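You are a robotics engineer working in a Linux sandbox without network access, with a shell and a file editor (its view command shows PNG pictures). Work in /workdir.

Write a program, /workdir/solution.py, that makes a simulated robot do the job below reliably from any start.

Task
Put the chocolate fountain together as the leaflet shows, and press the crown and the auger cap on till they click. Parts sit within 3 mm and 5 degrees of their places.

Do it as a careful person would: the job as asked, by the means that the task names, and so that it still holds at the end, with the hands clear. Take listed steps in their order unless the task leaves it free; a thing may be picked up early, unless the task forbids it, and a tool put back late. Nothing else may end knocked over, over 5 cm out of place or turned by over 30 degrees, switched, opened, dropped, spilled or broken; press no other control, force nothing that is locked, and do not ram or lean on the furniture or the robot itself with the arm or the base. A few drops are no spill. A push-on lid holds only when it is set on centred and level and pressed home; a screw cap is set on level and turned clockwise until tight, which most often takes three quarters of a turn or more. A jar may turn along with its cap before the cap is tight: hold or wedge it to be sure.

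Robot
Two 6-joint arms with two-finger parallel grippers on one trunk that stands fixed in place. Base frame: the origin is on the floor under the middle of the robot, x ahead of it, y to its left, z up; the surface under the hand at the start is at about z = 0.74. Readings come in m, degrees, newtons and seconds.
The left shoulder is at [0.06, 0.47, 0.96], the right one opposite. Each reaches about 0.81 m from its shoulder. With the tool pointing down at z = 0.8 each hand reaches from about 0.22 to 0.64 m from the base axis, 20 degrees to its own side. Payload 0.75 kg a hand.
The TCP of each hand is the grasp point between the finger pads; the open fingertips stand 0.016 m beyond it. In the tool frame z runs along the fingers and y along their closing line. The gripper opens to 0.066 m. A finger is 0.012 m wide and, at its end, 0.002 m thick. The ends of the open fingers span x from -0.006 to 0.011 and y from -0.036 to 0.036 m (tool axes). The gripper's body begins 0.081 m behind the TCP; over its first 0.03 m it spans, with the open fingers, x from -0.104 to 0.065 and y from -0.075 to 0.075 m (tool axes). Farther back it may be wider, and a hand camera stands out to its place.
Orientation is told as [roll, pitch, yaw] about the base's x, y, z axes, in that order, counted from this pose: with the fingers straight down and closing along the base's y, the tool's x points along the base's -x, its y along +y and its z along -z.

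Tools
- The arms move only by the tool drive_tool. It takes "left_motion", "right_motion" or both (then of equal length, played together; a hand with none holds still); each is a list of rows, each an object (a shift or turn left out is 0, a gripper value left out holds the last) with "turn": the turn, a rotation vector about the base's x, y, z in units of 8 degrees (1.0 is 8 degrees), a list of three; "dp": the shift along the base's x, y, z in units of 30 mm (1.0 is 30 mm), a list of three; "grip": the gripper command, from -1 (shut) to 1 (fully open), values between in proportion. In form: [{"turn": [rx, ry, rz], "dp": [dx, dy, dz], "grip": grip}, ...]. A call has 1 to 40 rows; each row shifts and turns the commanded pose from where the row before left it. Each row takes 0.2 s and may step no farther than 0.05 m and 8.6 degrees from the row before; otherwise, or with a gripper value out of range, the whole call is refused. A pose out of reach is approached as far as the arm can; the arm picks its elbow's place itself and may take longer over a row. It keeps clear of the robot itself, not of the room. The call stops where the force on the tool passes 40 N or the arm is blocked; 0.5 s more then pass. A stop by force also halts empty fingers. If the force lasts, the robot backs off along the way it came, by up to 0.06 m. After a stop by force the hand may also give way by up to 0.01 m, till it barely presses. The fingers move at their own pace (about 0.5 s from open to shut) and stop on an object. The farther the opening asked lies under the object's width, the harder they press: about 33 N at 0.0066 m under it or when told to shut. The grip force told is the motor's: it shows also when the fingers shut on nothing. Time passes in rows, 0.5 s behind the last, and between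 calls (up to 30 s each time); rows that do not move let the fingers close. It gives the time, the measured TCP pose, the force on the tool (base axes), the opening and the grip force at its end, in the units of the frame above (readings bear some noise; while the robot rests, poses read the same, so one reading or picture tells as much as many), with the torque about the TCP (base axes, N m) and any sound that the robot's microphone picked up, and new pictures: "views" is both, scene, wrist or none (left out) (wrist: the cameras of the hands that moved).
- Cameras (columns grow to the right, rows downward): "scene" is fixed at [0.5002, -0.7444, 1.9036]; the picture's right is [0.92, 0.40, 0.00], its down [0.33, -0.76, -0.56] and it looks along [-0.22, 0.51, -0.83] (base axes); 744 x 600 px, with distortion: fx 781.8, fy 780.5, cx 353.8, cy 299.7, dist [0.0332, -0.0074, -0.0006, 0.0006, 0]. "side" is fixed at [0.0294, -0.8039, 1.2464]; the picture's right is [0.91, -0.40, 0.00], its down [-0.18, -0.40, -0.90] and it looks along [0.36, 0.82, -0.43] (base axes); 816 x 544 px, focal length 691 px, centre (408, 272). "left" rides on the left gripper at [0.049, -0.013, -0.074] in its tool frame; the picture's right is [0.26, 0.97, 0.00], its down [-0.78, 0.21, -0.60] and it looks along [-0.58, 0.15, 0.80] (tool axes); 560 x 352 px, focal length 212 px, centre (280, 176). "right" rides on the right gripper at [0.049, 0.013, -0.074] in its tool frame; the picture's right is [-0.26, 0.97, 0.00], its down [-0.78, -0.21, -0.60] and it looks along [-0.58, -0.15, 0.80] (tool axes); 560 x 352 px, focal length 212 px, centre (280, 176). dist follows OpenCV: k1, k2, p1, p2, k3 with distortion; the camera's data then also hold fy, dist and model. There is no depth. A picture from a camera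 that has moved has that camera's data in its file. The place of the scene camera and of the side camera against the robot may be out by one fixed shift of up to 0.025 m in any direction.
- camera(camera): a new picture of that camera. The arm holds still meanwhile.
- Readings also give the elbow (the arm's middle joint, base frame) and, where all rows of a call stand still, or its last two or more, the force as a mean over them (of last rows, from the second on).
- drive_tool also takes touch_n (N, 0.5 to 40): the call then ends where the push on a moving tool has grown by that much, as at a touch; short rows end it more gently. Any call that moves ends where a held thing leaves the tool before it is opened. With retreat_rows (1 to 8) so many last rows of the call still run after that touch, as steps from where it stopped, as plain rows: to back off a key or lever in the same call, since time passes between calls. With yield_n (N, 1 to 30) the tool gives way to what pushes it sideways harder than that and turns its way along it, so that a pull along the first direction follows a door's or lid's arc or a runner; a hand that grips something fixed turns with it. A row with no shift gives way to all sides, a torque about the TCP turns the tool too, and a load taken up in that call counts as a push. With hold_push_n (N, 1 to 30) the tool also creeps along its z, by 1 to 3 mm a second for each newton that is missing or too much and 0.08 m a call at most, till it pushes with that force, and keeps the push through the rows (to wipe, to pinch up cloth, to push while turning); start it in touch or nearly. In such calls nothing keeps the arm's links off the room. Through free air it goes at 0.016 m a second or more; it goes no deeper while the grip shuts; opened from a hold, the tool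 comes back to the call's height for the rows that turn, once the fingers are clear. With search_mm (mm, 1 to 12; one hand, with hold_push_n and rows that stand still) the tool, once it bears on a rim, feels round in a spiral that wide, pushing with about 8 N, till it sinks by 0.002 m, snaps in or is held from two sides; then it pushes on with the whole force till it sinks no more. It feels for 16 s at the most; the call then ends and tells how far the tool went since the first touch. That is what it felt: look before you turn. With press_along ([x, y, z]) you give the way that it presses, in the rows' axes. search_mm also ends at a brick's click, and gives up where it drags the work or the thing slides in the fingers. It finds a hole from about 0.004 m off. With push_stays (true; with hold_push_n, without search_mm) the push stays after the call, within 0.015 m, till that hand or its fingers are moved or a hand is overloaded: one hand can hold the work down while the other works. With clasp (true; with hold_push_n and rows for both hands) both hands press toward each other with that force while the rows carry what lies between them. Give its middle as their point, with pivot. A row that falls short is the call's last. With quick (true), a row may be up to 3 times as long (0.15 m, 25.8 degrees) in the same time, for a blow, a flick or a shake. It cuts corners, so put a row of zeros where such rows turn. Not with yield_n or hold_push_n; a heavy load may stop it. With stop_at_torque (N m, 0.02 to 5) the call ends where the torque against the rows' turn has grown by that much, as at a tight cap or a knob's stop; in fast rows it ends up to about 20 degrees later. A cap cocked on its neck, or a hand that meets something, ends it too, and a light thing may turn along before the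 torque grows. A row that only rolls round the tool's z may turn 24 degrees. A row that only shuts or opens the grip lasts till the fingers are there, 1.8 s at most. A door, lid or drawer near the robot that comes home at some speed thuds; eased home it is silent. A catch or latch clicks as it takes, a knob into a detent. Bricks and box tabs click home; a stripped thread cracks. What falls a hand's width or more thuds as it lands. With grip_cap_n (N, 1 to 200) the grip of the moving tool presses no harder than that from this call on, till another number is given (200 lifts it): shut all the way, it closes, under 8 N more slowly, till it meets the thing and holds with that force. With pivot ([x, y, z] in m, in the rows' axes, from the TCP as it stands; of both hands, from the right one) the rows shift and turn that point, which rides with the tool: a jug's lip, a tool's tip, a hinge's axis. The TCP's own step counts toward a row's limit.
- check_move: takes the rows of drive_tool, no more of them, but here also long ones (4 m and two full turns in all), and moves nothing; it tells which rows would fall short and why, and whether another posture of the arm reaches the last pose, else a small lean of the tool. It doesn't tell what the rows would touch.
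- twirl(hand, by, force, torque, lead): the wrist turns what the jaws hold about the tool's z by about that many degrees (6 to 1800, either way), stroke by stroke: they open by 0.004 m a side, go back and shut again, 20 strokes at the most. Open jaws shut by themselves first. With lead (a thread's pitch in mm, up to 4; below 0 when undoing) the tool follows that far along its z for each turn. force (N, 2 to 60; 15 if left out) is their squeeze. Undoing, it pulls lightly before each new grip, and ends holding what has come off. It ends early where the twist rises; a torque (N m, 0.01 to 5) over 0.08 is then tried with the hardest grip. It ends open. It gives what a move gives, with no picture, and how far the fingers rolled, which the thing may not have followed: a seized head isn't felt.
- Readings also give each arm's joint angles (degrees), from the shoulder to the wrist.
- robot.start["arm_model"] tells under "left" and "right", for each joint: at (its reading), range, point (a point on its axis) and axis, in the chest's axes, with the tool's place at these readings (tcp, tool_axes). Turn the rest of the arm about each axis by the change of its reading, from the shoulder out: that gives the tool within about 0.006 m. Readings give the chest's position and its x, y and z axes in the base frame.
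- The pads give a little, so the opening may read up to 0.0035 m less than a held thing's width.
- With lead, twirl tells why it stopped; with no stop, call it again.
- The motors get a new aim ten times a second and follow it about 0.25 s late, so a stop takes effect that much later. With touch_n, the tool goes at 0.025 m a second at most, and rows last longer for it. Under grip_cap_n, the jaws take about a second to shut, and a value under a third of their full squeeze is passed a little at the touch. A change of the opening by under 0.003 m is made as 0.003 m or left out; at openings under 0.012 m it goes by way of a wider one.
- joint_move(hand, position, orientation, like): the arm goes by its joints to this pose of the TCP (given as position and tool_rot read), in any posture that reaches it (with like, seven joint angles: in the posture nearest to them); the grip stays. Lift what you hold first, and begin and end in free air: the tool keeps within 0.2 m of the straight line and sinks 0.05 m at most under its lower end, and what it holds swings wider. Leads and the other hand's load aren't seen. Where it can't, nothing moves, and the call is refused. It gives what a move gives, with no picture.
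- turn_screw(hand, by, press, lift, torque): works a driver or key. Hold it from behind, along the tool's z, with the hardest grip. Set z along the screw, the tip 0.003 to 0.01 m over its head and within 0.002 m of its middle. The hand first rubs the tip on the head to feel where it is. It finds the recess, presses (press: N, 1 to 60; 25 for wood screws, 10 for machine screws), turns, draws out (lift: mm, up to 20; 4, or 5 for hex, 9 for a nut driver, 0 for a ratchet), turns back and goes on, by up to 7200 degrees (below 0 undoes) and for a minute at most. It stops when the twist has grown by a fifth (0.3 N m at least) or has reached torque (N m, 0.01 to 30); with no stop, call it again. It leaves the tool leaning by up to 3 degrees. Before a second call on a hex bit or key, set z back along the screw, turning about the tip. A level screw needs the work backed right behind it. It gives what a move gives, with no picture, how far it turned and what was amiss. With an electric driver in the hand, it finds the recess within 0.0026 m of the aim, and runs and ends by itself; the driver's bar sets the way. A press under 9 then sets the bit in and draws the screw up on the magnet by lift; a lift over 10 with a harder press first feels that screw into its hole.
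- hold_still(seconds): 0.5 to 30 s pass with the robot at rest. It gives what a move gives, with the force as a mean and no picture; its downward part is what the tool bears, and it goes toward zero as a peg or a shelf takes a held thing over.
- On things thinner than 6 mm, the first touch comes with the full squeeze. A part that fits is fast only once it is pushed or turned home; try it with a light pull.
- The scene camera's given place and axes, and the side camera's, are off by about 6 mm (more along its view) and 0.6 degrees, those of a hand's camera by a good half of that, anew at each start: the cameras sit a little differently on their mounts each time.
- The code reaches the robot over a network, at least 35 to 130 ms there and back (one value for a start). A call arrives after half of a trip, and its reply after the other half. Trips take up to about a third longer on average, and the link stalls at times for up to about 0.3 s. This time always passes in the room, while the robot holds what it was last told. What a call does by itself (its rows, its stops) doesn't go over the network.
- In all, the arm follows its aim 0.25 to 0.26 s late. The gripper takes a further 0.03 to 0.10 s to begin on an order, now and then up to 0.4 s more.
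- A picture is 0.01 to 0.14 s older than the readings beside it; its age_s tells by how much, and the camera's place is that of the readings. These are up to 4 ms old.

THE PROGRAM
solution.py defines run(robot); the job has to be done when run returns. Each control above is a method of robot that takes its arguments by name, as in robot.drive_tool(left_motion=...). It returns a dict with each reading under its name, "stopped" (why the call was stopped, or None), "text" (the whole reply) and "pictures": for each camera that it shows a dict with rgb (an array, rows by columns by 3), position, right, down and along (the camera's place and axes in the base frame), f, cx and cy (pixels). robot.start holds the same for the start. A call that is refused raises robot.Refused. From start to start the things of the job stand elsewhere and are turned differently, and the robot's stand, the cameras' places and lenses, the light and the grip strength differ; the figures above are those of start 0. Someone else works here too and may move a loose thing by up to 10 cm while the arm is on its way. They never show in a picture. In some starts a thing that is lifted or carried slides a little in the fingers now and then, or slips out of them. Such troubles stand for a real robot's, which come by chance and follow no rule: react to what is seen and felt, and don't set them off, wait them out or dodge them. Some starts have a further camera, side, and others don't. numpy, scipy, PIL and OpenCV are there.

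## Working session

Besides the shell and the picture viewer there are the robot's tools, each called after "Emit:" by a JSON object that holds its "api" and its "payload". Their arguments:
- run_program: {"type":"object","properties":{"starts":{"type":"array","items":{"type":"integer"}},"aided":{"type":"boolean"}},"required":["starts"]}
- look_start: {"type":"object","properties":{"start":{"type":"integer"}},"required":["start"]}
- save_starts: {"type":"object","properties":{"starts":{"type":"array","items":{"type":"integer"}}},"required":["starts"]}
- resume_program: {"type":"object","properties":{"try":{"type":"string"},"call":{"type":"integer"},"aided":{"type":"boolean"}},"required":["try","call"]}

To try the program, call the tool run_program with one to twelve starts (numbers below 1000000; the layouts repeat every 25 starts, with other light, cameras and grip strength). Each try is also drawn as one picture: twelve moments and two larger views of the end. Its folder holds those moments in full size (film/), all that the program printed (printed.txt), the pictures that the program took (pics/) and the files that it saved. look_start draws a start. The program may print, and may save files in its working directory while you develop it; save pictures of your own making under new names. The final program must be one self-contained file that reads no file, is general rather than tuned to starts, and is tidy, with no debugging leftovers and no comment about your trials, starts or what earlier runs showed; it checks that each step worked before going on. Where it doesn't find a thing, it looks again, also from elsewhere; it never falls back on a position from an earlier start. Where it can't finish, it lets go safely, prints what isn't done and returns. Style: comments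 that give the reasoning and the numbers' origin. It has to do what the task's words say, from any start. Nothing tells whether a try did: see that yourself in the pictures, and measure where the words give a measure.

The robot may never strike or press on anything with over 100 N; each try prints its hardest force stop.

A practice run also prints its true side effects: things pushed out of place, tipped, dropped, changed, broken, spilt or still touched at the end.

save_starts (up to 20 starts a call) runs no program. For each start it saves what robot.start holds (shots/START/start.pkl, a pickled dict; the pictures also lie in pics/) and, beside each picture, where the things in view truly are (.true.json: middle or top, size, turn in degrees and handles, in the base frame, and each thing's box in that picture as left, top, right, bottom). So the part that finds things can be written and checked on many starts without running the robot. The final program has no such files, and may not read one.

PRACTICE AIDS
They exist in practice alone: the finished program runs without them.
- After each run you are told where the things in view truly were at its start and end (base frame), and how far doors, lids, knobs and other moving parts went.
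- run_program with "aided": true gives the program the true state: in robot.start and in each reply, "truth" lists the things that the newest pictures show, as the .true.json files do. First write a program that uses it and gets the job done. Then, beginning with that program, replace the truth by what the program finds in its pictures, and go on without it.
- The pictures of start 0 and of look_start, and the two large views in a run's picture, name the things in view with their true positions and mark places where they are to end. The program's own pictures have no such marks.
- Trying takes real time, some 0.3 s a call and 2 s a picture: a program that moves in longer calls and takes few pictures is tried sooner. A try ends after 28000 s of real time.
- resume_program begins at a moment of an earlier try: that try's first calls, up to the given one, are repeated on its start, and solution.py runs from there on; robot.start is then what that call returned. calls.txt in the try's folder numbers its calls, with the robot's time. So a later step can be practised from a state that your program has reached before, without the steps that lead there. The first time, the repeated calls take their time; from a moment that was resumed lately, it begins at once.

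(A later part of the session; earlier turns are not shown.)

```bash
cd /workdir && cat src/e_see.py src/f_room.py
```

```text
# ---------------------------------------------------------------------------
# Finding the parts on the table
# ---------------------------------------------------------------------------

TABLE = 0.74
WOOD, PLAIN, DARK, RED, BLUE = range(5)

# What is seen round a standing part: (colour, radius, height) of some rings, in mm.
MARKS = {
    "base": [(PLAIN, 40, 70), (PLAIN, 72, 85), (RED, 45, 30)],
    "bearing": [(BLUE, 9, 8), (WOOD, 22, 0)],
    "auger": [(PLAIN, 5, 12), (PLAIN, 5, 45), (WOOD, 22, 0), (WOOD, 30, 0), (WOOD, 40, 0), (WOOD, 25, 30)],
    "tower": [(DARK, 8, 168), (PLAIN, 20, 40), (WOOD, 36, 0)],
    "large tier": [(PLAIN, 28, 15), (PLAIN, 45, 15), (WOOD, 66, 0)],
    "medium tier": [(PLAIN, 28, 15), (PLAIN, 37, 15), (WOOD, 56, 0)],
    "small tier": [(PLAIN, 21, 30), (PLAIN, 28, 15), (WOOD, 46, 0)],
    "spacer": [(DARK, 21, 8), (WOOD, 5, 0), (WOOD, 33, 0)],
    "crown": [(RED, 12, 15), (RED, 22, 15), (WOOD, 40, 0)],
    "cap": [(DARK, 3, 8), (DARK, 3, 15), (WOOD, 20, 0)],
}
ON_TABLE = [5 * MM, 5 * MM, 0.02 * MM, 0.01 * DEG, 0.01 * DEG, 0.01 * DEG]


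def ramp(value, low, high):
    return np.clip((value - low) / (high - low), 0, 1)


def colours(view):
    """For each pixel how much it looks like each colour, and last whether the fingers leave it free."""
    if "colours" not in view.cache:
        logs = np.log(cv2.GaussianBlur(view.rgb, (0, 0), 0.7) + 0.04)
        # Ratios of the channels hardly change with the light; the wood's own show the camera's cast.
        warm, pale, level = logs[..., 0] - logs[..., 1], logs[..., 1] - logs[..., 2], logs.mean(2)
        woody = (warm > 0.08) & (warm < 0.45) & (pale > 0.17) & (pale < 0.6)
        usual = [np.median(a[woody]) if woody.mean() > 0.02 else b for a, b in ((warm, .21), (pale, .3), (level, -.6))]
        warm, pale, level = warm - usual[0], pale - usual[1], level - usual[2]
        other = ramp(np.hypot(warm, pale), 0.1, 0.24)
        red, blue = ramp(warm - pale, 0.35, 0.7), ramp(-warm - pale, 0.8, 1.2)
        dark = ramp(-level, 0.35, 0.8) * (1 - red) * (1 - blue)
        columns, rows = np.meshgrid(*[np.arange(2, n, 4) for n in view.size])
        R, eye = view.frame.world()
        rays = np.c_[(np.c_[columns.ravel(), rows.ravel()] - view.centre) / view.focal, np.ones(rows.size)]
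        free = cv2.erode(view.clear(eye + rays @ R.T).reshape(rows.shape).astype(np.float32), None)
        view.cache["colours"] = np.dstack([(1 - other) * (1 - dark), other * (1 - red) * (1 - blue) * (1 - dark), dark,
                                           red, blue, cv2.resize(free, tuple(view.size))]).astype(np.float32)
    return view.cache["colours"]


class Chart:
    """Top-down maps of the colours that the views see at some heights over a stretch of the table."""

    CELL = 2.5 * MM

    def __init__(self, views, low, high):
        self.views, self.layers = views, {}
        self.grid = np.stack(np.meshgrid(*[np.arange(a, b, self.CELL) for a, b in zip(low, high)], indexing="ij"), -1)

    def layer(self, height):
        if height not in self.layers:
            points = np.dstack([self.grid, np.full(self.grid.shape[:2], TABLE + height * MM)])
            total, weights = 0, 1e-2
            for view in self.views:
                pixels, way = view.project(points), points - view.frame.world()[1]
                seen = view.sample(pixels, colours(view)[..., :3]), view.sample(pixels, colours(view)[..., 3:])
                # Near and steep views show the most and are hidden the least.
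                weight = seen[1][..., 2] * view.inside(pixels) * way[..., 2] ** 2 / (way ** 2).sum(-1) ** 2
                total, weights = total + weight[..., None] * np.dstack(seen), weights + weight
            self.layers[height] = (total / weights[..., None]).astype(np.float32)
        return self.layers[height]

    def bare(self, radius):
        """Places 20 mm apart where there is nothing but wood within this radius."""
        size = 2 * int(radius / self.CELL) + 1
        wood = cv2.erode(cv2.blur(self.layer(0)[..., WOOD], (5, 5)), np.ones((size, size), np.uint8))
        return [np.r_[place, TABLE] for place in self.grid[::8, ::8][wood[::8, ::8] > 0.5]]

    def candidates(self, name, count, taken=()):
        """The places, clear of the bodies `taken`, whose colours suit the part best."""
        score = np.ones(self.grid.shape[:2])
        for body in taken:
            away = np.linalg.norm(self.grid - body.world()[1][:2], axis=-1)
            score *= away > body.shape.radius + 0.5 * SHAPES[name].radius
        for colour, radius, height in MARKS[name]:
            steps = np.arange(-int(radius * MM / self.CELL) - 2, int(radius * MM / self.CELL) + 3)
            ring = np.exp(-(np.hypot(*np.meshgrid(steps, steps)) - radius * MM / self.CELL) ** 2)
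            score = score * np.maximum(cv2.filter2D(self.layer(height)[..., colour], -1, ring / ring.sum()), 0)
        score = score ** (1 / len(MARKS[name]))
        found = []
        while len(found) < count and score.max() > 0.1:
            place = self.grid.reshape(-1, 2)[score.argmax()]
            found.append(np.r_[place, TABLE])
            score = score * (np.linalg.norm(self.grid - place, axis=-1) > 1.2 * SHAPES[name].radius + 5 * MM)
        return found


def standing(name, place, spread=ON_TABLE):
    """A frame for a part that stands on the table; only the auger's turn about its axis shows."""
    body = Frame(t=place, shape=SHAPES[name], spread=np.r_[spread[:5], 0.5 if name == "auger" else spread[5]])
    body.name = name
    return body


def facing(views, body, count):
    """The views that show a body largest."""
    def worth(view):
        points = body.t + np.outer([0.1, 0.5, 0.9], UP * body.shape.height)
        share = (view.inside(view.project(points)) & view.clear(points)).mean()
        return share / np.linalg.norm(points[1] - view.frame.world()[1]) ** 2
    return sorted((view for view in views if worth(view) > 0), key=worth, reverse=True)[:count]


def align(views, body, others, shifts, blur=1.2):
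    """Shift a body, and turn it if it is the auger, to where its edges fit best.  Gives how well."""
    start, tried = body.R, []
    for turn in np.arange(0, 360, 60 if isinstance(body.shape, Screw) else 360) * DEG:
        body.R = start @ rot_z(turn)
        tried.append((*best_shift(views, body, others, shifts, blur), body.R))
    shift, score, body.R = max(tried, key=lambda t: t[1])
    body.t, body.R0 = body.t + shift, body.R0 @ start.T @ body.R
    return score


def across(half, step):
    return lattice(([1, 0, 0], half, step), ([0, 1, 0], half, step))


def sighting(views, name, place, others, within):
    """A part standing near this place, fitted to the views.  Its `merit` is the share of its edges that they show."""
    body = standing(name, place)
    views = facing(views, body, 5)
    align(views, body, others, across(within, max(1.5 * MM, within / 10)))
    body.expect(body.cov)
    fit = Fit(views, [body], others, (3, 2, 1.5))
    found, share = fit.support()
    body.merit = share * found / (found + 6)   # a few points may match by chance
    return body


def apart(a, b):
    """The gap between two parts on the table."""
    return np.linalg.norm((a.world()[1] - b.world()[1])[:2]) - a.shape.radius - b.shape.radius


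class Calibration(Fit):
    """A fit in which the hands' poses err as the joints' offsets do: one step of a Kalman filter.

    `scatter` is how far each view's pose may be off beyond that (shift, turn).
    """

    def __init__(self, views, base, bodies, blocks, reaches, scatter):
        self.rig = views[0].arm.rig
        self.H = np.zeros((6 * len(views) + 6, 15))
        self.H[-6:-3, 12:] = np.eye(3)
        for i, view in enumerate(views):
            j = 6 * self.rig.arms.index(view.arm)
            view.tool.R0, view.tool.t0, J = forward(view.arm.shoulder, view.read + view.arm.offset)
            self.H[6 * i:6 * i + 6, j:j + 6] = J
        noise = np.r_[np.tile(np.repeat(scatter, 3), len(views)), [0.01 * MM] * 3, [0.01 * DEG] * 3]
        self.expected = self.H @ self.rig.doubt @ self.H.T + np.diag(noise ** 2)
        super().__init__(views, bodies, blocks, reaches, ([view.tool for view in views] + [base], self.expected))

    def accept(self):
        """Take over what the fit has shown of the offsets and the base."""
        n = len(self.expected)
        gain = self.rig.doubt @ self.H.T @ np.linalg.inv(self.expected)
        change = gain @ np.concatenate([frame.offset() for frame in self.free[:n // 6]])
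        self.rig.doubt = self.rig.doubt - gain @ (self.expected - self.cov[:n, :n]) @ gain.T
        for arm, more in zip(self.rig.arms, change[:12].reshape(2, 6)):
            arm.offset = arm.offset + more
        self.free[n // 6 - 1].expect(None)


FAR_VIEWS, NEAR_VIEWS = (0.7 * MM, 0.25 * DEG), (0.12 * MM, 0.06 * DEG)
WORK_AREA = (0.15, -0.62), (0.66, 0.56)   # as far as the hands can work


def find_base(views, base, mounted, guesses, doubt):
    """Put the base where the views show it, and shift them, by up to `doubt` (rad), till they agree on it."""
    tried = []
    for base.t in guesses + Chart(views, *WORK_AREA).candidates("base", 10):
        tried.append((align(facing(views, base, 8), base, mounted, across(24 * MM, 4 * MM), blur=3.0), base.t))
    if not tried:
        return False
    base.t = max(tried, key=lambda t: t[0])[1]
    base.expect(ON_TABLE)
    for view in facing(views, base, len(views)):
        R = view.frame.world()[0]
        shifts = np.linalg.norm(base.t - view.tool.t) * lattice((R[:, 0], doubt, 0.006), (R[:, 1], doubt, 0.006))
        shift, score = best_shift([view], base, mounted, shifts)
        view.tool.t = view.tool.t - shift * (score > 0.27)
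    return Calibration(views, base, [base] + mounted, [], (6, 5, 4, 3, 2, 2), FAR_VIEWS).support()[1] > 0.3


def find_parts(views, names, known, least=0.3):
    """The named parts as far as the views show them; no two get the same place."""
    chart, wanted, found = Chart(views, *WORK_AREA), list(names), []
    for count in (3, 15):
        seen = [sighting(views, name, place, known + found, 5 * MM + 0.2 * SHAPES[name].radius)
                for name in SHAPES if name in wanted for place in chart.candidates(name, count, known + found)]
        for body in sorted(seen, key=lambda body: -body.merit):
            if body.name in wanted and body.merit > least and all(apart(body, b) > -8 * MM for b in found + known):
                wanted.remove(body.name)
                found.append(body)
    return found


# ---------------------------------------------------------------------------
# Room for the hands
# ---------------------------------------------------------------------------

def skin(corners, spacing):
    """Points on the surface of the convex solid with these corners (mm)."""
    corners, points = np.array(corners, float), {}
    for a, b, c in corners[ConvexHull(corners).simplices]:
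        n = int(max(np.linalg.norm([a - b, b - c, c - a], axis=1)) / spacing) + 1
        for i, j in zip(*np.triu_indices(n + 1)):
            point = a + i / n * (b - a) + (n - j) / n * (c - a)
            points.setdefault(tuple(np.round(point / spacing)), point)
    return np.vstack([corners, list(points.values())]) * MM


def box(x, y, z):
    return [[a, b, c] for a in x for b in y for c in z]


FINGER_SKIN = np.vstack([skin(FINGER_BLADE, 8), skin(FINGER_KNUCKLE, 14)])
# The fingers' rail, the housings on either side of it, and the motors up to the wrist.
BODY_SKIN = np.vstack([skin(box((-30, 30), (-75, 75), (-81, -115)), 14),
                       skin(box((-104, -30), (-28, 28), (-96, -150)), 12),
                       skin(box((30, 65), (-25, 25), (-81, -111)), 14),
                       skin(box((-40, 40), (-45, 45), (-115, -240)), 22)])
DISTANCES = {}


def distances(shape):
    """The distance from a part in mm, tabled by radius and by height from 100 mm under its foot."""
    if shape not in DISTANCES:
        free = np.ones((400, 200), np.uint8)
        cv2.fillPoly(free, [np.round(shape.rz / MM + [0, 100]).astype(np.int32)], 0)
        if isinstance(shape, Screw):
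            free[100:100 + round(shape.high / MM), :round(shape.radius / MM) + 1] = 0
        DISTANCES[shape] = cv2.distanceTransform(free, cv2.DIST_L2, cv2.DIST_MASK_PRECISE)
    return DISTANCES[shape]


def distance(points, bodies):
    """The least distance of the points from these bodies; anything over 0.1 m counts as that."""
    least = 0.1
    for body in bodies:
        R, t = body.world()
        local = (points - t) @ R / MM
        radius, height = np.hypot(local[:, 0], local[:, 1]) + 0.5, local[:, 2] + 100.5
        near = (radius < 200) & (height >= 0) & (height < 400)
        if near.any():
            gap = distances(body.shape)[height[near].astype(int), radius[near].astype(int)].min() * MM
            # A tall part that stands free falls at a touch, so it gets a wider berth.
            least = min(least, gap - 4 * MM * (body.parent is None and body.shape.height > 0.15))
    return least


def hull_points(body):
    """Points round a part, in its parent's frame."""
    turns = np.arange(12) * 30 * DEG
    heights = np.linspace(0, body.shape.height, 2 + int(body.shape.height / 0.02))
    ring = body.shape.radius * np.c_[np.cos(turns), np.sin(turns), 0 * turns]
    return (ring + heights[:, None, None] * UP).reshape(-1, 3) @ body.R.T + body.t


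def sweep(arm, path, opening, load=None):
    """Points along a path of joint angles: on the fingertips and the load, the shanks, the body, in the forearm."""
    finger = FINGER_SKIN + [0, opening / 2, 0]
    finger = np.vstack([finger, finger * [1, -1, 1]])
    at_tip = finger[:, 2] > -8 * MM
    tips = np.vstack([finger[at_tip]] + ([hull_points(load)] if load else []))
    poses = [forward(arm.shoulder, q)[:2] for q in path]
    forearm = [np.linspace(arm.shoulder + rot_z(q[0]) @ rot_y(q[1]) @ UPPER_ARM, t - HAND * R[:, 2], 12)
               for q, (R, t) in zip(path, poses)]
    return [np.vstack([points @ R.T + t for R, t in poses])
            for points in (tips, finger[~at_tip], BODY_SKIN)] + [np.vstack(forearm)]


class Room:
    """What stands on the table, and how far a hand stays from it."""

    LEAFLET_TOP, CLUTTER_TOP = TABLE + 0.27, TABLE + 0.19
    PLATFORM = 0.17, 0.835   # front edge and top of the plate that the arms stand on

    def __init__(self):
        self.base, self.mounted, self.loose, self.bare = standing("base", TABLE * UP), [], [], []
        # Leaflets stand behind the parts and other things beside them, so no more is taken
        # to be free than the parts themselves show: how far back and how far out, right and left.
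        self.back, self.out = np.zeros(2), np.zeros(2)

    def widen(self):
        self.back = np.maximum(self.back, self.base.t[0] + self.base.shape.radius + 12 * MM)
        for body in self.loose:
            side = int(body.t[1] > 0)
            self.back[side] = max(self.back[side], body.t[0] + body.shape.radius + 18 * MM)
            self.out[side] = max(self.out[side], abs(body.t[1]))

    def fountain(self):
        return [self.base] + self.mounted

    def bodies(self):
        return self.fountain() + self.loose

    def bounds(self, points):
        """The least distance of the points from the leaflets, the things beside them and the platform."""
        x, y, z = points.T
        # The right leaflet leans away from the robot, the left one towards it.
        right = np.maximum((self.back[0] - x) * 0.85 + (z - TABLE) * 0.5, y - 0.02)
        left = np.maximum(self.back[1] - x, -0.02 - y)
        leaflets = np.maximum(np.minimum(left, right), z - self.LEAFLET_TOP)
        side = (y > 0).astype(int)
        clutter = np.max([self.back[side] - 0.05 - x, self.out[side] + 0.07 - abs(y), z - self.CLUTTER_TOP], axis=0)
        return min(leaflets.min(), clutter.min(), np.maximum(x - self.PLATFORM[0], z - self.PLATFORM[1]).min())

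    def clearance(self, arm, path, opening, load=None, held=None, touched=()):
        """The least gap round a hand and its load along a path of joint angles.

        The fingers may touch the body that they are to hold (`held`) and the
        table; their tips may also touch the bodies that are `touched`.
        """
        tips, shanks, body, forearm = sweep(arm, path, opening, load)
        others = [b for b in self.bodies() if b is not held]
        return min(distance(tips, [b for b in others if b not in touched]), distance(shanks, others),
                   distance(body, self.bodies()), distance(forearm, self.bodies()) - 0.04,
                   self.bounds(np.vstack([tips, shanks, body])), body[:, 2].min() - TABLE + 4 * MM)

    def route(self, arm, start, end, point, opening, load=None):
        """Joint angles from one (place, attitude) up, across and down to another, and their clearance up there."""
        best = None, -1
        for z in np.arange(max(start[0][2], end[0][2]), 1.15, 0.025):
            up, down = ascent(arm, *start, z, point), ascent(arm, *end, z, point)
            stops = up + down[::-1]
            legs = [arm.line(a, b, point) for a, b in zip(stops, stops[1:])]
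            if up and down and all(good for _, good in legs[1:]):
                clearance = self.clearance(arm, sum((path for path, _ in legs[1:-1]), []), opening, load)
                if clearance > best[1] + MM:
                    best = sum((path for path, _ in legs), []), clearance
            if best[1] > 25 * MM:
                break
        return best


def ascent(arm, place, attitude, z, point):
    """Stops from a pose up to a height and out of its yaw; the last stretch slants if the arm is too near or far."""
    ahead, away = attitude * [1, 1, 0], (place - arm.shoulder)[:2]
    # The wrist can be raised furthest about 0.33 m from the shoulder.
    easy = np.r_[arm.shoulder[:2] + unit(away) * (0.33 + HAND * np.sin(attitude[0])), z]
    for low in np.linspace(z, place[2], 2 + int((z - place[2]) / 0.02)):
        top = np.r_[place[:2], low]
        if arm.line((top, attitude), (top, ahead), point)[1]:
            return [(place, attitude), (top, attitude), (top, ahead)] + [(easy, ahead)] * int(low < z)
    return []
```

```bash
cd /workdir && cat src/g_plan.py dev/plan3.py dev/rec.py
```

```text
# ---------------------------------------------------------------------------
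# The steps, and how each part is taken
# ---------------------------------------------------------------------------

# The leaflet's order.  Heights of the part's foot over the table, in mm, from the parts' sizes: where it comes
# to rest, what it has to pass over, and where its bore meets its guide (the part of that step, else the base).
Step = namedtuple("Step", "name seat over mouth guide")
STEPS = [Step("bearing", 78, 102, 102, None), Step("auger", 86, 102, 102, None), Step("tower", 66, 264, 220, 1),
         Step("large tier", 106, 264, 234, 2), Step("spacer", 136, 264, 234, 2), Step("medium tier", 148, 264, 234, 2),
         Step("spacer", 178, 264, 234, 2), Step("small tier", 190, 264, 234, 2),
         Step("crown", 225.7, 264, 253, 1), Step("cap", 253, 264, 264, 1)]

# Where each part is gripped: its width there and the heights that suit (mm), and the hand's best tilt (degrees).
# The hand leans so that it passes beside the tower, and so that its camera sees the part's foot.
Hold = namedtuple("Hold", "width heights tilt")
HOLDS = {"bearing": Hold(27, [8], 30), "auger": Hold(27, [100, 120], 40), "tower": Hold(36, [90, 110], 45),
         "large tier": Hold(46, [25], 48), "medium tier": Hold(46, [25], 40), "small tier": Hold(46, [25], 40),
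         "spacer": Hold(46, [8.5], 40), "crown": Hold(52, [20], 35), "cap": Hold(18, [12], 35)}

# What is pressed home, and how: at what height over its foot and with what opening (mm).
# The fingers stand in the crown's cup on either side of the shaft, and shut on the cap's top.
PRESSES = {"crown": (14.1, 20), "cap": (20, 0)}

# Gaps round the hand.  It comes within about 3 mm of where it is meant to go.
AMPLE, ENOUGH, LEAST = 12 * MM, 7 * MM, 3 * MM
HOVER = 45 * MM   # the hand looks again from this far before it closes in
YAWS = [0] + [side * yaw for yaw in range(15, 151, 15) for side in (1, -1)]


def open_for(name):
    return min(WIDEST, (HOLDS[name].width + 18) * MM)


class Grasp:
    """A way to take a part, or to set it down: the arm, how high up the fingers close, and the hand's attitude."""

    def __init__(self, arm, body, height, attitude):
        self.arm, self.body, self.height, self.attitude, self.clearance = arm, body, height, attitude, -1

    def place(self):
        return self.body.t + self.height * self.body.R[:, 2]

    def hover(self):
        q = backward(self.arm.shoulder, self.place(), self.attitude, PAD)[0]
        return self.place() - HOVER * forward(self.arm.shoulder, q)[0][:, 2]

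    def try_out(self, room, beat):
        """Find the least gap while the hand comes down, closes in and goes up, unless it can't beat a given one."""
        place, opening, turned = self.place(), open_for(self.body.name), self.attitude
        q, within = backward(self.arm.shoulder, place, turned, PAD)
        within = within and not straight([q, q + Arm.RUN_UP], 10 * DEG)
        if within and room.clearance(self.arm, [q], opening, held=self.body) > beat:
            hover, z, ahead = self.hover(), max(1.03, place[2]), turned * [1, 1, 0]
            over, top = np.r_[hover[:2], z], np.r_[place[:2], z]
            stops = [(over, ahead), (over, turned), (hover, turned), (place, turned), (top, turned), (top, ahead)]
            legs = [self.arm.line(a, b, PAD, 0.03) for a, b in zip(stops, stops[1:])]
            if all(good for _, good in legs):
                self.clearance = room.clearance(self.arm, sum((path for path, _ in legs), []), opening, held=self.body)


def best_grasp(room, bodies, holds):
    """The handiest grasp with ample room, else the roomiest; `holds` lists (arm, height, tilt)."""
    usual = HOLDS[bodies[0].name].tilt * DEG
    grasps = [Grasp(arm, body, height, np.array([tilt, 0, yaw * DEG]))
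              for body in bodies for arm, height, tilt in holds for yaw in YAWS]
    best = Grasp(None, None, 0, LEVEL)
    for grasp in sorted(grasps, key=lambda g: abs(g.attitude[0] - usual) + 0.3 * abs(g.attitude[2])):
        grasp.try_out(room, max(best.clearance, 0))
        best = max(best, grasp, key=lambda g: g.clearance)
        if best.clearance >= AMPLE:
            break
    return best


def fits_at_seat(room, arm, step, height, tilt):
    """Whether the hand has room to lower a part onto its seat like this and to let go of it."""
    top, end = ((room.base.t + (z * MM + height) * UP, (tilt, 0, 0)) for z in (step.over + 18, step.seat))
    path, good = arm.line(top, end, PAD, 0.03)
    width = HOLDS[step.name].width * MM
    return (good and not straight(path, 11 * DEG)
            and room.clearance(arm, path, width, touched=room.fountain()) > ENOUGH
            and room.clearance(arm, path[-1:], open_for(step.name), touched=room.fountain()) > ENOUGH)


def grasp_for(room, arms, step):
    """The best grasp with which this step's part can be taken and also fitted."""
    hold = HOLDS[step.name]
    holds = [(arm, height * MM, tilt * DEG) for arm in arms for height in hold.heights
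             for tilt in range(hold.tilt - 25, hold.tilt + 26, 5)
             if fits_at_seat(room, arm, step, height * MM, tilt * DEG)]
    return best_grasp(room, [body for body in room.loose if body.name == step.name], holds)


def free_spots(room, body):
    """Bare places among the parts where there is most room for this one."""
    def gap(spot):
        moved = standing(body.name, spot)
        return min([0.07, room.bounds(hull_points(moved)) + 0.02]
                   + [apart(moved, other) - other.shape.height / 8 for other in room.bodies() if other is not body])

    spots = [spot for spot in room.bare if abs(spot[1]) <= room.out[int(spot[1] > 0)]
             and spot[0] > room.PLATFORM[0] + 0.07 and np.linalg.norm(spot - body.t) > 0.03 and gap(spot) > 0.025]
    chosen = []
    for spot in sorted(spots, key=lambda spot: 0.05 * np.linalg.norm(spot - body.t) - gap(spot)):
        if all(np.linalg.norm(spot - other) > 0.035 for other in chosen):
            chosen.append(spot)
    return chosen[:12]


def way_out(room, arms, step):
    """How to move the step's part, or one that is in the way, so that the step has room: two grasps, or None."""
    wanted, best = [body for body in room.loose if body.name == step.name], (LEAST, None)
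    for body in sorted(room.loose, key=lambda body: min(apart(body, other) for other in wanted))[:4]:
        hold, start = HOLDS[body.name], body.t
        own = next(later for later in STEPS[len(room.mounted):] if later.name == body.name)
        take = best_grasp(room, [body], [(arm, height * MM, tilt * DEG) for arm in arms for height in hold.heights
                                         for tilt in range(0, hold.tilt + 16, 10)])
        for spot in free_spots(room, body) if take.clearance > best[0] else []:
            body.t = spot
            put = best_grasp(room, [body], [(take.arm, take.height, take.attitude[0])])
            clearance = min(take.clearance, put.clearance, AMPLE)
            for later in {step, own}:
                if clearance > best[0]:
                    clearance = min(clearance, grasp_for(room, arms, later).clearance)
            body.t, put.body = start, standing(body.name, spot)
            if clearance > best[0]:
                best = clearance, (take, put)
            if clearance >= min(AMPLE, take.clearance):
                break
        if best[0] >= AMPLE:
            break
    return best


from vis import *
import time
class A:
    line=Arm.line; around=Arm.around
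    def __init__(s,n): s.name=n; s.shoulder=SHOULDER*[1,-SIDE[n],1]
arms=[A('left'),A('right')]
def tag(g): return '%s%d/%d'%(g.arm.name[0],round(g.attitude[0]/DEG),round(g.attitude[2]/DEG)) if g.arm else 'NONE'
for n in map(int,sys.argv[1:]) if sys.argv[1:] else range(25):
    B=[standing(nm,np.r_[c,TABLE]) for nm,c in true_parts(n)]
    room=Room(); room.base=[b for b in B if b.name=='base'][0]; B.remove(room.base); room.loose=B; room.widen(); out=[]; t0=time.time()
    room.bare=[np.r_[x,y,TABLE] for x in np.arange(.15,.66,.02) for y in np.arange(-.62,.56,.02) if all(np.hypot(x-b.t[0],y-b.t[1])>b.shape.radius+.03 for b in room.bodies())]
    for step in STEPS:
        g=grasp_for(room,arms,step)
        if g.clearance<ENOUGH:
            t1=time.time(); c,w=way_out(room,arms,step)
            out.append('[%s %.0f -> %.0f'%(step.name,g.clearance*1e3,c*1e3)+(' move %s %s %s by %s'%(w[0].body.name,tag(w[0]),tag(w[1]),((w[1].body.t-w[0].body.t)[:2]*1e3).round()) if w else '')+' %.0fs]'%(time.time()-t1))
            if w and c>g.clearance+2*MM: w[0].body.t=w[1].body.t; g=grasp_for(room,arms,step)
        if not g.arm: out.append('FAIL'); break
        arm=g.arm; park=(arm.around(15,.22,1.07),LEVEL)
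        p,c1=room.route(arm,park,(g.hover(),g.attitude),PAD,open_for(step.name))
        room.loose.remove(g.body); R,t,_=forward(arm.shoulder,backward(arm.shoulder,g.place(),g.attitude,PAD)[0]); held=Frame(R.T,R.T@(g.body.t-t),shape=g.body.shape)
        p,c2=room.route(arm,(g.body.t+.04*UP,g.attitude),(room.base.t+(step.over+12)*MM*UP,np.array(upright(held.R[:,2]))),held.t,HOLDS[step.name].width*MM,held)
        out.append(tag(g)+('' if g.clearance>=AMPLE else '*%.0f'%(g.clearance*1e3))+('' if min(c1,c2)>.015 else '(route %.0f %.0f)'%(c1*1e3,c2*1e3)))
        room.mounted.append(Frame(t=step.seat*MM*UP,parent=room.base,shape=SHAPES[step.name]))
    print(n,' '.join(out),'%.0fs'%(time.time()-t0),flush=True)


# ---- development only ----
import pickle as _pk, time as _time, traceback as _tb, os as _os, sys as _sys
RESUME = None
_G = globals()
def _ids():
    d = {'shape:' + k: v for k, v in SHAPES.items()}
    d.update({'finger:%d%d' % (s, i): FINGER_BLOCKS[s][i] for s in (-1, 1) for i in (0, 1)})
    d.update({'class:' + k: v for k, v in _G.items() if isinstance(v, type) and v.__module__ == Frame.__module__})
    return d
def save_state(job, path):
    ids = {id(v): k for k, v in _ids().items()}; ids[id(job.rig.robot)] = 'robot'
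    class P(_pk.Pickler):
        def persistent_id(s, o): return ids.get(id(o)) or ('none' if isinstance(o, (View, Fit)) else None)
        def reducer_override(s, o):
            if id(type(o)) in ids: return (object.__new__, (type(o),), o.__dict__) if hasattr(o, '__dict__') and not isinstance(o, tuple) else (type(o), tuple(o))
            return NotImplemented
    pics = job.rig.reading.pop('pictures', None)
    with open(path, 'wb') as f: P(f).dump(job)
    job.rig.reading['pictures'] = pics
def load_state(path, robot):
    ids = _ids(); ids['robot'] = robot; ids['none'] = None
    class U(_pk.Unpickler):
        def persistent_load(s, k): return ids[k]
    with open(path, 'rb') as f: return U(f).load()
def checkpoint(job):
    r = job.rig.robot
    if isinstance(r, Rec):
        n = len(r.log) - 1 + r.first; save_state(job, 'state_%d.pkl' % n)
class Rec:
    def __init__(s, robot):
        s.r = robot; s.start = robot.start; s.Refused = robot.Refused; s.log = [('start', {}, s.pack(robot.start))]; s.first = 0
    def pack(s, r):
        r = dict(r)
        if r.get('pictures'): r['pictures'] = {k: dict(p, rgb=cv2.imencode('.png', np.asarray(p['rgb']))[1]) for k, p in r['pictures'].items()}
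        return r
    def __getattr__(s, n):
        def f(**k):
            r = getattr(s.r, n)(**k); s.log.append((n, k, s.pack(r))); return r
        return f
    def save(s): _pk.dump(s.log, open('log.pkl', 'wb'))
_main = run
def run(robot):
    r = Rec(robot)
    try:
        if RESUME:
            r.first = RESUME[1]; load_state('/workdir/runs/%s/state_%d.pkl' % RESUME, r).work()
        else: _main(r)
    except (Exception, SystemExit): _tb.print_exc()
    finally: r.save()

# ---- notes ----
_NAME={'fountain base':'base','auger bearing':'bearing','fountain auger':'auger','fountain tower':'tower','tier spacer':'spacer','fountain crown':'crown','auger cap':'cap'}
_notes=[None]; _last={}
def note(*a,end='\n'):
    if _notes[0] is None: _notes[0]=open(_os.environ.get('NOTES','notes.txt'),'w')
    print(*a,file=_notes[0],flush=True,end=end)
def mm(v): return np.round(np.asarray(v)*1e3,1).tolist()
def lean(R): return np.round(R[:2,2]/DEG,1).tolist()
def sup(f,bodies=None,view=None):
    M=[m for m in f.matches if m['body'] in (bodies or f.bodies) and view in (None,m['view'])]
    n=sum(len(m['rest']) for m in M); return '%.2f/%d'%(sum((m['clear']*np.exp(-(m['rest']/.8)**2)).sum() for m in M)/max(n,1),n)
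def _true(job,name): return [t for t in job.rig.reading.get('truth',[]) if _NAME.get(t['name'],t['name'])==name]
def _rel(job,name,near):
    T=_true(job,name); B=_true(job,'base')
    if B: _last['base']=B[0]['centre']
    if not T or 'base' not in _last: return ''
    t=min(T,key=lambda t:np.linalg.norm(np.subtract(t['centre'],near)))
    return 'true %s tilt %s'%(mm(np.subtract(t['centre'],_last['base'])+[0,0,.051-SHAPES[name].height/2]),t.get('tilt'))
def _wrap(cls,name,before=None,after=None):
    f=getattr(cls,name)
    def g(s,*a,**k):
        c=before(s,*a,**k) if before else None
        r=f(s,*a,**k)
        if after: after(s,c,r,*a,**k)
        return r
    setattr(cls,name,g)
def _calls(job): r=job.rig.robot; return len(r.log)-1+r.first if isinstance(r,Rec) else r.i+r.first
_wrap(Fit,'__init__',None,lambda s,c,r,*a,**k:_last.__setitem__('fit',s))
_wrap(Job,'advance',lambda s:(checkpoint(s),note('== [call %d] t=%.0f'%(_calls(s),s.rig.reading['time_s']),STEPS[s.done].name)))
_wrap(Job,'press',lambda s,step:(checkpoint(s),note('-- press [call %d]'%_calls(s))))
_wrap(Job,'recover',lambda s:(note('-- recover [call %d]'%_calls(s))))
_wrap(Job,'locate',None,lambda s,c,r,views,names:note('  locate',r,len(views),'views',sup(_last['fit']),'base',mm(s.room.base.t),[(b.name[:3],round(float(getattr(b,'merit',0)),2)) for b in s.room.loose],'offsets',np.round([a.offset/DEG for a in s.arms],1).tolist()))
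_wrap(Job,'pick',lambda s,g:(note('  pick',g.body.name,g.arm.name,mm(g.height),np.degrees(g.attitude).round().tolist(),'room',mm(g.clearance),'at',mm(g.body.t)),_last.__setitem__('pick',(g.body,g.body.t))))
_wrap(Job,'set_down',lambda s,g:note('  set down at',mm(g.body.t)))
def _settle_before(s,target,att,point,within,*a,**k):
    p=_last.pop('pick',None)
    if p: note('  hover moved',mm(p[0].t-p[1]),sup(_last['fit']))
    return len(s.rig.robot.log) if isinstance(s.rig.robot,Rec) else 0
_wrap(Arm,'settle',_settle_before,lambda s,c,r,target,att,point,*a,**k:note('    settle z %.0f x%d'%((target[2]-TABLE)*1e3,len(s.rig.robot.log)-c if c else 0),mm(s.where(point)-target)))
def _move_after(s,c,r,target,attitude=None,point=TCP,step=0,**k):
    if k.get('free') is False: note('    down z %.0f'%((target[2]-TABLE)*1e3),mm(s.where(point)-target),'F',s.rig.reading[s.name+'_force'])
_wrap(Arm,'move',None,_move_after)
_wrap(Job,'see_held',lambda s,*a:(s.held.R,s.held.t),lambda s,c,r,view,*a:note('  in hand',mm(s.held.t-c[1]),'turn',np.round(rotvec(s.held.R@c[0].T)/DEG,1).tolist(),sup(_last['fit']),'w',mm(s.arm.opening())))
def _obs_after(s,c,f,views,more=()):
    txt=''
    for b in more:
        R,t=b.world(); txt+=' %s %s %s '%(mm(t-s.room.base.t),lean(R),_rel(s,b.name,t+b.shape.middle))+' '.join(sup(f,[b],v) for v in views)
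    note('  see',txt,'| fountain',*[sup(f,s.room.fountain(),v) for v in views],'inn',*[mm(v.tool.offset()[:3]) for v in views])
_wrap(Job,'observe',None,_obs_after)
_wrap(Job,'inspect',lambda s,*a:note('  released'))
def _push_before(s,point,most): _last['push']=(s.where(point),s.joints(),point,np.array(s.rig.reading[s.name+'_force']))
_wrap(Arm,'push',_push_before,lambda s,*a:_last.pop('push'))
def _drive_after(s,c,r,*a,**k):
    if 'push' in _last:
        p,q,point,F=_last['push']; o=unit((p-s.shoulder)*[1,1,0]); B=np.c_[o,np.cross(UP,o),UP]
        note('    push',mm((s.where(point)-p)@B),'dq',np.round((s.joints()-q)/DEG,1).tolist(),'F',np.round(np.array(s.rig.reading[s.name+'_force'])@B).tolist(),s.rig.clicks)
_wrap(Arm,'drive',None,_drive_after)
def _call_after(s,c,r,tool,**k):
    if r.get('stopped') or r.get('heard'): note('  !!',tool,r.get('stopped'),r.get('heard'))
_wrap(Rig,'call',None,_call_after)
_ti=Trouble.__init__
def _trouble(s,m): _ti(s,m); _last.pop('push',None); _last.pop('pick',None); note('  TROUBLE',m,sup(_last['fit']) if 'fit' in _last else '')
Trouble.__init__=_trouble
_route=Room.route
def _r(s,*a,**k):
    r=_route(s,*a,**k)
    if r[1]<.015: note('    tight route',mm(r[1]))
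    return r
Room.route=_r
```

```bash
cd /workdir && cat src/h_job.py
```

```text
# ---------------------------------------------------------------------------
# The job
# ---------------------------------------------------------------------------

# Stops from which a hand looks over its half of the table: bearing, distance from the shoulder, tilt.
FIRST_LOOK = [(12, 0.22, 0), (45, 0.24, 0), (64, 0.36, 5), (60, 0.47, 0), (58, 0.42, 30), (38, 0.33, 22), (12, 0.3, 15)]
SECOND_LOOK = [(-12, 0.25, 10), (18, 0.37, 0), (40, 0.43, 0), (50, 0.5, 15), (78, 0.45, 5), (70, 0.31, 15)]
PARKED = 15, 0.22, 1.07
# Where the idle hand may watch from: its tilt, and its distance from the fountain's axis along the fingers.
WATCH_POINTS = [(50, 0.135), (42, 0.15), (50, 0.165), (35, 0.17), (42, 0.19), (28, 0.19), (28, 0.23), (18, 0.25)]


def loosen(held, shift, turn):
    """Allow a held part to have slid and pivoted between the pads by about this much."""
    lever = np.eye(6)
    lever[:3, 3:] = np.cross(np.eye(3), held.t - PAD).T
    cov = lever @ np.diag(np.r_[shift, shift / 2, shift, [turn] * 3] ** 2) @ lever.T
    if isinstance(held.shape, Screw):
        cov[3:, 3:] += 0.2 ** 2 * np.outer(held.R[:, 2], held.R[:, 2])
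    held.expect(cov)


class Job:
    """One hand fetches and fits a part while the other one watches from the side."""

    def __init__(self, robot):
        self.rig, self.room = Rig(robot), Room()
        self.arms = self.rig.arms
        self.arm, self.grasp, self.held = self.arms[0], None, None   # the working arm, and the part in its hand
        self.base_seen, self.needs_survey, self.done = False, True, 0

    def idle(self):
        return self.arms[self.arms.index(self.arm) - 1]

    # --- getting about

    def travel(self, arm, place, attitude, point=TCP, opening=None):
        load = self.held if arm is self.arm else None
        path, clearance = self.room.route(arm, arm.meant(point), (place, attitude), point, opening or arm.opening(), load)
        if clearance < LEAST:
            raise Trouble(f"the {arm.name} hand has no free way")
        arm.attitude = attitude
        arm.follow(path, opening)

    def park(self, arm):
        if np.linalg.norm(arm.meant()[0] - arm.around(*PARKED)) > 0.02:
            self.travel(arm, arm.around(*PARKED), LEVEL, opening=WIDEST)

    def withdraw(self, arm):
        """From wherever a hand has ended, take it up into free air and begin anew there."""
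        loaded = self.held is not None and arm is self.arm
        if not loaded and arm.where()[2] < 1.05 and self.base_seen:
            arm.grip(min(WIDEST, arm.opening() + 18 * MM))
            arm.shift(-0.03 * arm.pose()[0][:, 2])
        point = self.held.t if loaded else TCP
        arm.shift(max(0, 1.025 + 0.035 * (not loaded) - arm.where(point)[2]) * UP)
        R, t = arm.pose()
        attitude = np.array(upright(self.held.R[:, 2])) if loaded else np.r_[min(np.arccos(-R[2, 2]), 0.7), 0, 0]
        away = (t - arm.shoulder)[:2]
        reach = np.clip(np.linalg.norm(away), *(np.array([0.22, 0.4]) + HAND * np.sin(attitude[0])))
        arm.swing(np.r_[arm.shoulder[:2] + reach * unit(away), max(t[2], 1.06) + 0.02], attitude)

    # --- looking

    def survey(self):
        """Look over the table with the empty hands for the base and the loose parts; if need be, twice."""
        names = [step.name for step in STEPS[len(self.room.mounted):]]
        if self.held:
            names.remove(self.held.name)
        z = 1.04 + 0.03 * (len(self.room.mounted) > 1)   # over the leaflets, and over the auger once that stands
        views = []
        for stops in (FIRST_LOOK, SECOND_LOOK):
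            for arm in [self.idle()] if self.held else self.arms:
                arm.move(arm.around(*PARKED), LEVEL, opening=WIDEST)
                for bearing, away, tilt in stops:
                    arm.move(arm.around(bearing, away, z), np.array([tilt * DEG, 0, 0]))
                    views.append(arm.look())
                arm.move(arm.around(*PARKED), LEVEL)
            found = self.locate(views, names)
            if found and len(self.room.loose) == len(names):
                break
        if not found:
            raise Trouble("the base is not to be seen")
        self.needs_survey = False

    def locate(self, views, names):
        """Find the base and the named parts in the views, and with them the arms' offsets."""
        room, before = self.room, self.room.base.t
        self.rig.doubt = Rig.FIRST_DOUBT / (9 if self.base_seen else 1)
        if not find_base(views, room.base, room.mounted, *(([before], 0.02) if self.base_seen else ([], 0.12))):
            room.base.t = before
            return False
        # The parts that are found at first bring the views into line, so that all can be found.
        for least, reaches in ((0.25, (6, 5, 4, 3, 2)), (0.3, (3, 2, 1.5))):
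            parts = find_parts(views, names, room.fountain(), least)
            for body in parts:
                body.expect(body.cov)
            fit = Calibration(views, room.base, room.fountain() + parts, [], reaches, FAR_VIEWS)
        fit.accept()
        for body in room.loose:   # what is out of sight now stays where it was last seen
            if sum(b.name == body.name for b in parts) < names.count(body.name) and all(apart(body, b) > 0 for b in parts):
                parts.append(body)
        room.loose, self.base_seen = parts, True
        room.bare = Chart(views, *WORK_AREA).bare(0.025)
        room.widen()
        return True

    def watch(self, step):
        """Bring the idle hand to where it sees the part go on, clear of everything and of the working hand."""
        arm, room, attitude = self.idle(), self.room, self.arm.attitude
        point = self.held.t if self.held else TIP
        path = self.arm.line(*((self.on_axis(step, z), attitude) for z in (step.over + 40, step.seat)), point)[0]
        working = cKDTree(np.vstack(sweep(self.arm, path, WIDEST, self.held)))
        best = ENOUGH, None, None
        for tilt, away in WATCH_POINTS:
            attitude = np.array([tilt * DEG, 0, 0])
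            q, within = backward(arm.shoulder, self.on_axis(step, max(step.seat, step.mouth - 50)), attitude, away * UP)
            if within and best[0] < 20 * MM and not straight([q]):
                gap = min(room.clearance(arm, [q], WIDEST),
                          working.query(np.vstack(sweep(arm, [q], WIDEST)))[0].min() - 10 * MM)
                best = max(best, (gap, q, attitude), key=lambda option: option[0])
        if best[1] is not None:
            place = forward(arm.shoulder, best[1])[1]
            if np.linalg.norm(arm.meant()[0] - place) > 0.015:
                self.travel(arm, place, best[2], opening=WIDEST)

    def look_both(self):
        """A picture from each hand, the working one first."""
        views = [self.arm.look(), self.idle().look()]
        views[0].fingers = views[1].fingers = views[0].fingers + views[1].fingers
        return views

    def observe(self, views, more=()):
        """Fit the fountain, these further bodies and the arms' offsets to close pictures."""
        for view in views:
            # The offsets change with the posture and the load, those of the wrist most.
            moved = min(1, np.linalg.norm(view.read - view.arm.seen_at) / 0.5) + 0.05
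            joints = 6 * self.arms.index(view.arm) + np.arange(6)
            self.rig.doubt[joints, joints] += moved * np.radians([0.06, 0.1, 0.1, 0.25, 0.25, 0.25]) ** 2
            view.arm.seen_at = view.read
        self.rig.doubt[[12, 13], [12, 13]] += (0.2 * MM) ** 2
        fountain = self.room.fountain()
        fit = Calibration(views, self.room.base, fountain + list(more), self.room.loose, (8, 6, 4, 3, 2, 1.5), NEAR_VIEWS)
        if fit.support(fountain)[1] < 0.25:
            self.needs_survey = True
            raise Trouble("the fountain is not where it was")
        fit.accept()
        return fit

    def see_held(self, view, shift, turn):
        """Find the part in its hand's picture; if it isn't as it was, it has slid or pivoted between the pads."""
        held, others = self.held, self.room.fountain()
        if self.arm.opening() < (HOLDS[held.name].width - 8) * MM:
            raise Trouble(f"the {held.name} is gone from the hand")
        held.parent = view.tool
        loosen(held, shift, turn)
        share = Fit([view], [held], others, (8, 6, 4, 3, 2, 1.5)).support()[1]
        if share < 0.45:
            tried, (R, t), axes = [(share, held.R, held.t)], (held.R0, held.t0), view.tool.R
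            for angle in np.arange(-32, 33, 8) * DEG:
                held.R, held.t = rot_y(angle) @ R, PAD + rot_y(angle) @ (t - PAD)
                shifts = lattice((axes[:, 0], 15 * MM, MM), (axes[:, 2], 15 * MM, MM))
                held.t = held.t + best_shift([view], held, others, shifts, blur=2.0)[0] @ axes
                loosen(held, 2 * MM, 4 * DEG)
                tried.append((Fit([view], [held], others).support()[1], held.R, held.t))
            _, held.R, held.t = max(tried, key=lambda t: t[0])
            loosen(held, 2 * MM, 2 * DEG)

    def measure(self, shift=0.7 * MM, turn=0.7 * DEG):
        """Find out how the held part stands to the fountain."""
        views = self.look_both()
        self.see_held(views[0], shift, turn)
        self.observe(views, [self.held])

    # --- taking a part and letting go of it

    def fetch(self, step):
        """Take the step's part; first make room if the hand can't get at it."""
        if not any(body.name == step.name for body in self.room.loose):
            self.needs_survey = True
            raise Trouble(f"the {step.name} is not to be seen")
        grasp = grasp_for(self.room, self.arms, step)
        if grasp.clearance < ENOUGH:
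            clearance, move = way_out(self.room, self.arms, step)
            if move and clearance > grasp.clearance + 2 * MM:
                self.pick(move[0])
                self.set_down(move[1])
                grasp = grasp_for(self.room, self.arms, step)
        if grasp.clearance < LEAST:
            self.needs_survey = True
            raise Trouble(f"no hand can get at the {step.name}")
        self.pick(grasp)

    def pick(self, grasp):
        arm, body, room = grasp.arm, grasp.body, self.room
        self.arm, opening = arm, open_for(body.name)
        self.park(self.idle())
        self.travel(arm, grasp.hover(), grasp.attitude, PAD, opening)
        # From close by the part is found again, as this hand sees it and in case it has been moved.
        view, others = arm.look(), [other for other in room.bodies() if other is not body]
        align([view], body, others, across(12 * MM, MM))
        body.expect([5 * MM, 5 * MM, MM, 0.3 * DEG, 0.3 * DEG, 0.5 if isinstance(body.shape, Screw) else 1e-4])
        if Fit([view], [body], others, (4, 3, 2, 1.5)).support()[1] < 0.3:
            room.loose.remove(body)
            self.needs_survey = True
            raise Trouble(f"the {body.name} is not where it was")
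        arm.settle(grasp.place(), grasp.attitude, PAD, 1.5 * MM)
        arm.grip(0)
        room.loose.remove(body)
        # The pads give by up to 3.5 mm.
        if not -6 < arm.opening() / MM - HOLDS[body.name].width < 3:
            self.needs_survey = True
            raise Trouble(f"the fingers didn't close well on the {body.name}")
        R, t = arm.pose()
        self.grasp, self.held = grasp, Frame(R.T @ body.R, R.T @ (body.t - t), shape=body.shape)
        self.held.name = body.name
        self.held.t[1] -= (self.held.t + grasp.height * self.held.R[:, 2])[1]   # the fingers centre it
        arm.move(arm.meant(PAD)[0] + 0.04 * UP, point=PAD, step=0.012)
        self.see_held(arm.look(), 2 * MM, 3 * DEG)

    def release(self):
        """Let go and back off along the fingers.  Gives the part's frame as it was left."""
        R, t = self.arm.pose()
        body = Frame(R @ self.held.R, t + R @ self.held.t, shape=self.held.shape)
        body.name, self.held = self.held.name, None
        self.arm.grip(open_for(body.name))
        self.arm.shift(-HOVER * R[:, 2])
        return body

    def set_down(self, grasp):
        """Stand the held part on the table."""
        arm, held, spot = self.arm, self.held, grasp.body.t
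        attitude = np.r_[upright(held.R[:, 2])[:2], grasp.attitude[2]]
        self.travel(arm, spot + 0.03 * UP, attitude, held.t)
        arm.settle(spot + 5 * MM * UP, attitude, held.t, 1.5 * MM)
        # The arm is so soft that aiming 4 mm too low presses with under 2 N.
        arm.move(spot - 4 * MM * UP, point=held.t, step=0.004, free=False)
        body = self.release()
        self.room.loose.append(standing(body.name, np.r_[body.t[:2], self.room.base.t[2]]))

    # --- fitting a part

    def on_axis(self, step, z):
        """The place on the axis of the step's guide at this height (mm)."""
        guide = self.room.base if step.guide is None else self.room.mounted[step.guide]
        R, t = guide.world()
        return t + R[:, 2] * (self.room.base.t[2] + z * MM - t[2])

    def foot(self):
        """The height of the held part's foot over the table, in mm."""
        return (self.arm.where(self.held.t)[2] - self.room.base.t[2]) / MM

    def centre(self, step, z, within=0.7 * MM):
        """Bring the held part upright and onto the axis at this height."""
        self.arm.settle(self.on_axis(step, z), np.array(upright(self.held.R[:, 2])), self.held.t, within)

    def thread(self, step):
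        """Carry the part over its guide and get it on."""
        self.travel(self.arm, self.on_axis(step, step.over + 12), np.array(upright(self.held.R[:, 2])), self.held.t)
        self.watch(step)
        self.measure(1.5 * MM, 2 * DEG)
        if step.over > step.mouth:
            self.centre(step, step.over + 5, 2 * MM)
        self.centre(step, step.mouth + 5, 2 * MM)
        # Each move ends about a millimetre off, and the bores have no more play than that.  So the part
        # is dipped lightly, with some 2 N, a little to this side and that, until it slips on.
        for aside in (0, 0, 1, -1, 0, 1, -1, 0):
            self.measure()
            self.dip(step, aside * (MM if step.guide == 2 else 0.4 * MM))
            if self.foot() < step.mouth - 2.5:
                return
        raise Trouble(f"the {step.name} doesn't go on")

    def dip(self, step, aside):
        arm, point = self.arm, self.held.t
        attitude = np.array(upright(self.held.R[:, 2]))
        outward = unit((self.room.base.t - arm.shoulder) * [1, 1, 0])
        stops = [(0, 4), (0, -7)]   # mm beyond the axis and over the mouth
        if step.guide == 2:
            # A ring has under half a millimetre of play on the tower.  Leaning, and a little short of the axis, it
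            # hooks its near side over the tower's edge, which centres it as it is moved on.
            attitude, stops = attitude + [6 * DEG, 0, 0], [(-2.5, 5), (-2.5, -2), (0.5, -8)]
        places = [self.on_axis(step, step.mouth + z) + beyond * MM * outward + aside * np.cross(UP, outward)
                  for beyond, z in stops]
        arm.settle(places[0], attitude, point, 1.3 * MM if step.guide == 2 else 0.7 * MM)
        for place in places[1:]:
            arm.move(place, point=point, step=0.004, free=False)

    def lower(self, step):
        """Let the part down to its seat in short stages; where it sticks, centre it anew."""
        stalls = 0
        while self.foot() > step.seat + 1.5 and stalls < 4:
            before = self.foot()
            goal = max(before - 14, step.seat - 5)
            self.arm.move(self.on_axis(step, goal), np.array(upright(self.held.R[:, 2])), self.held.t, 0.007, free=False)
            if self.foot() < step.seat + 1.5:
                break
            if before - self.foot() > 0.4 * (before - goal):
                self.arm.learn()
                continue
            stalls += 1
            self.measure()
            if self.foot() < step.seat + 2.5:
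                break
            if stalls < 4:
                self.centre(step, self.foot() + 3)
        if self.foot() > max(step.mouth - 8, step.seat + 2.5):
            raise Trouble(f"the {step.name} sticks at the top")

    def inspect(self, step, body):
        """See whether a part that has been let go sits on its seat; if it doesn't, it counts as loose again."""
        room, views, tried = self.room, self.look_both(), []
        left_at = (body.t[2] - room.base.t[2]) / MM
        body.R = rot_z(np.arctan2(body.R[1, 0] - body.R[0, 1], body.R[0, 0] + body.R[1, 1]))
        spread, level = [MM, MM, 3 * MM, 2 * DEG, 2 * DEG, 0.5 if isinstance(body.shape, Screw) else 1e-4], body.R
        for z in np.arange(step.seat, max(left_at, step.seat) + 8, 10):
            body.R, body.t = level, self.on_axis(step, z)
            body.expect(spread)
            align(views, body, room.fountain(), lattice((UP, 5 * MM, MM), ([1, 0, 0], 2 * MM, MM), ([0, 1, 0], 2 * MM, MM)))
            tried.append((Fit(views, [body], room.fountain(), (3, 2, 1.5)).support()[1], body.R, body.t))
        share, body.R, body.t = max(tried, key=lambda t: t[0])
        if share < 0.25:
            self.needs_survey = True
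            raise Trouble(f"the {step.name} is not to be seen on the fountain")
        body.parent, body.t = room.base, body.t - room.base.t
        body.expect(spread)
        self.observe(views, [body])
        if body.t[2] > (step.seat + 3) * MM:
            body.parent, body.R, body.t = None, *body.world()
            room.loose.append(body)
            raise Trouble(f"the {step.name} hasn't gone down to its seat")
        # On its seat it is upright and centred but for its play.
        body.R = rot_z(np.arctan2(body.R[1, 0], body.R[0, 0]))
        body.t = np.r_[0, 0, step.seat * MM]
        body.expect([0.3 * MM] * 3 + [0.15 * DEG] * 2 + [0.2 if isinstance(body.shape, Screw) else 1e-4])
        room.mounted.append(body)

    def press(self, step):
        """Press the topmost part home with the fingertips; in a grip it would slide before it clicked."""
        arm, clicks = self.arm, self.rig.clicks
        height, opening = PRESSES[step.name]
        top = step.seat + height
        # The more upright the fingers, the less the wrist gives.
        attitude = next(attitude for attitude in np.radians([[tilt, 0, 0] for tilt in range(25, 71, 5)])
                        if backward(arm.shoulder, self.on_axis(step, step.over + 35), attitude, TIP)[1])
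        for _ in range(3):
            self.travel(arm, self.on_axis(step, step.over + 25), attitude, TIP, 20 * MM)
            self.watch(step)
            self.observe(self.look_both())
            arm.settle(self.on_axis(step, top + 4), attitude, TIP, MM, opening * MM)
            arm.move(self.on_axis(step, top - 4), point=TIP, step=0.004, free=False)
            arm.push(TIP, 42)
            arm.move(self.on_axis(step, step.over + 25), point=TIP, step=0.012)
            if self.rig.clicks > clicks:
                return
        raise Trouble(f"the {step.name} doesn't click")

    # --- the whole job

    def advance(self):
        """Do what is left of the next step."""
        step = STEPS[self.done]
        if self.needs_survey:
            self.survey()
        if len(self.room.mounted) == self.done:
            if self.held is None:
                self.fetch(step)
            self.thread(step)
            self.lower(step)
            self.inspect(step, self.release())
        if step.name in PRESSES:
            self.press(step)
        self.done += 1

    def recover(self):
        """After a trouble: note whether the part is still held, and get the hands clear."""
        if self.held and self.arm.opening() < (HOLDS[self.held.name].width - 8) * MM:
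            self.held, self.needs_survey = None, True
        for arm in (self.idle(), self.arm):
            self.withdraw(arm)

    def work(self):
        troubles = 0
        while self.done < len(STEPS) and troubles < 5:
            try:
                if troubles or not self.base_seen:
                    self.recover()
                self.advance()
                troubles = 0
            except Trouble as trouble:
                print(f"Step {self.done + 1}: {trouble}.")
                troubles += 1
        for arm in self.arms:
            self.park(arm)


def run(robot):
    Job(robot).work()
```

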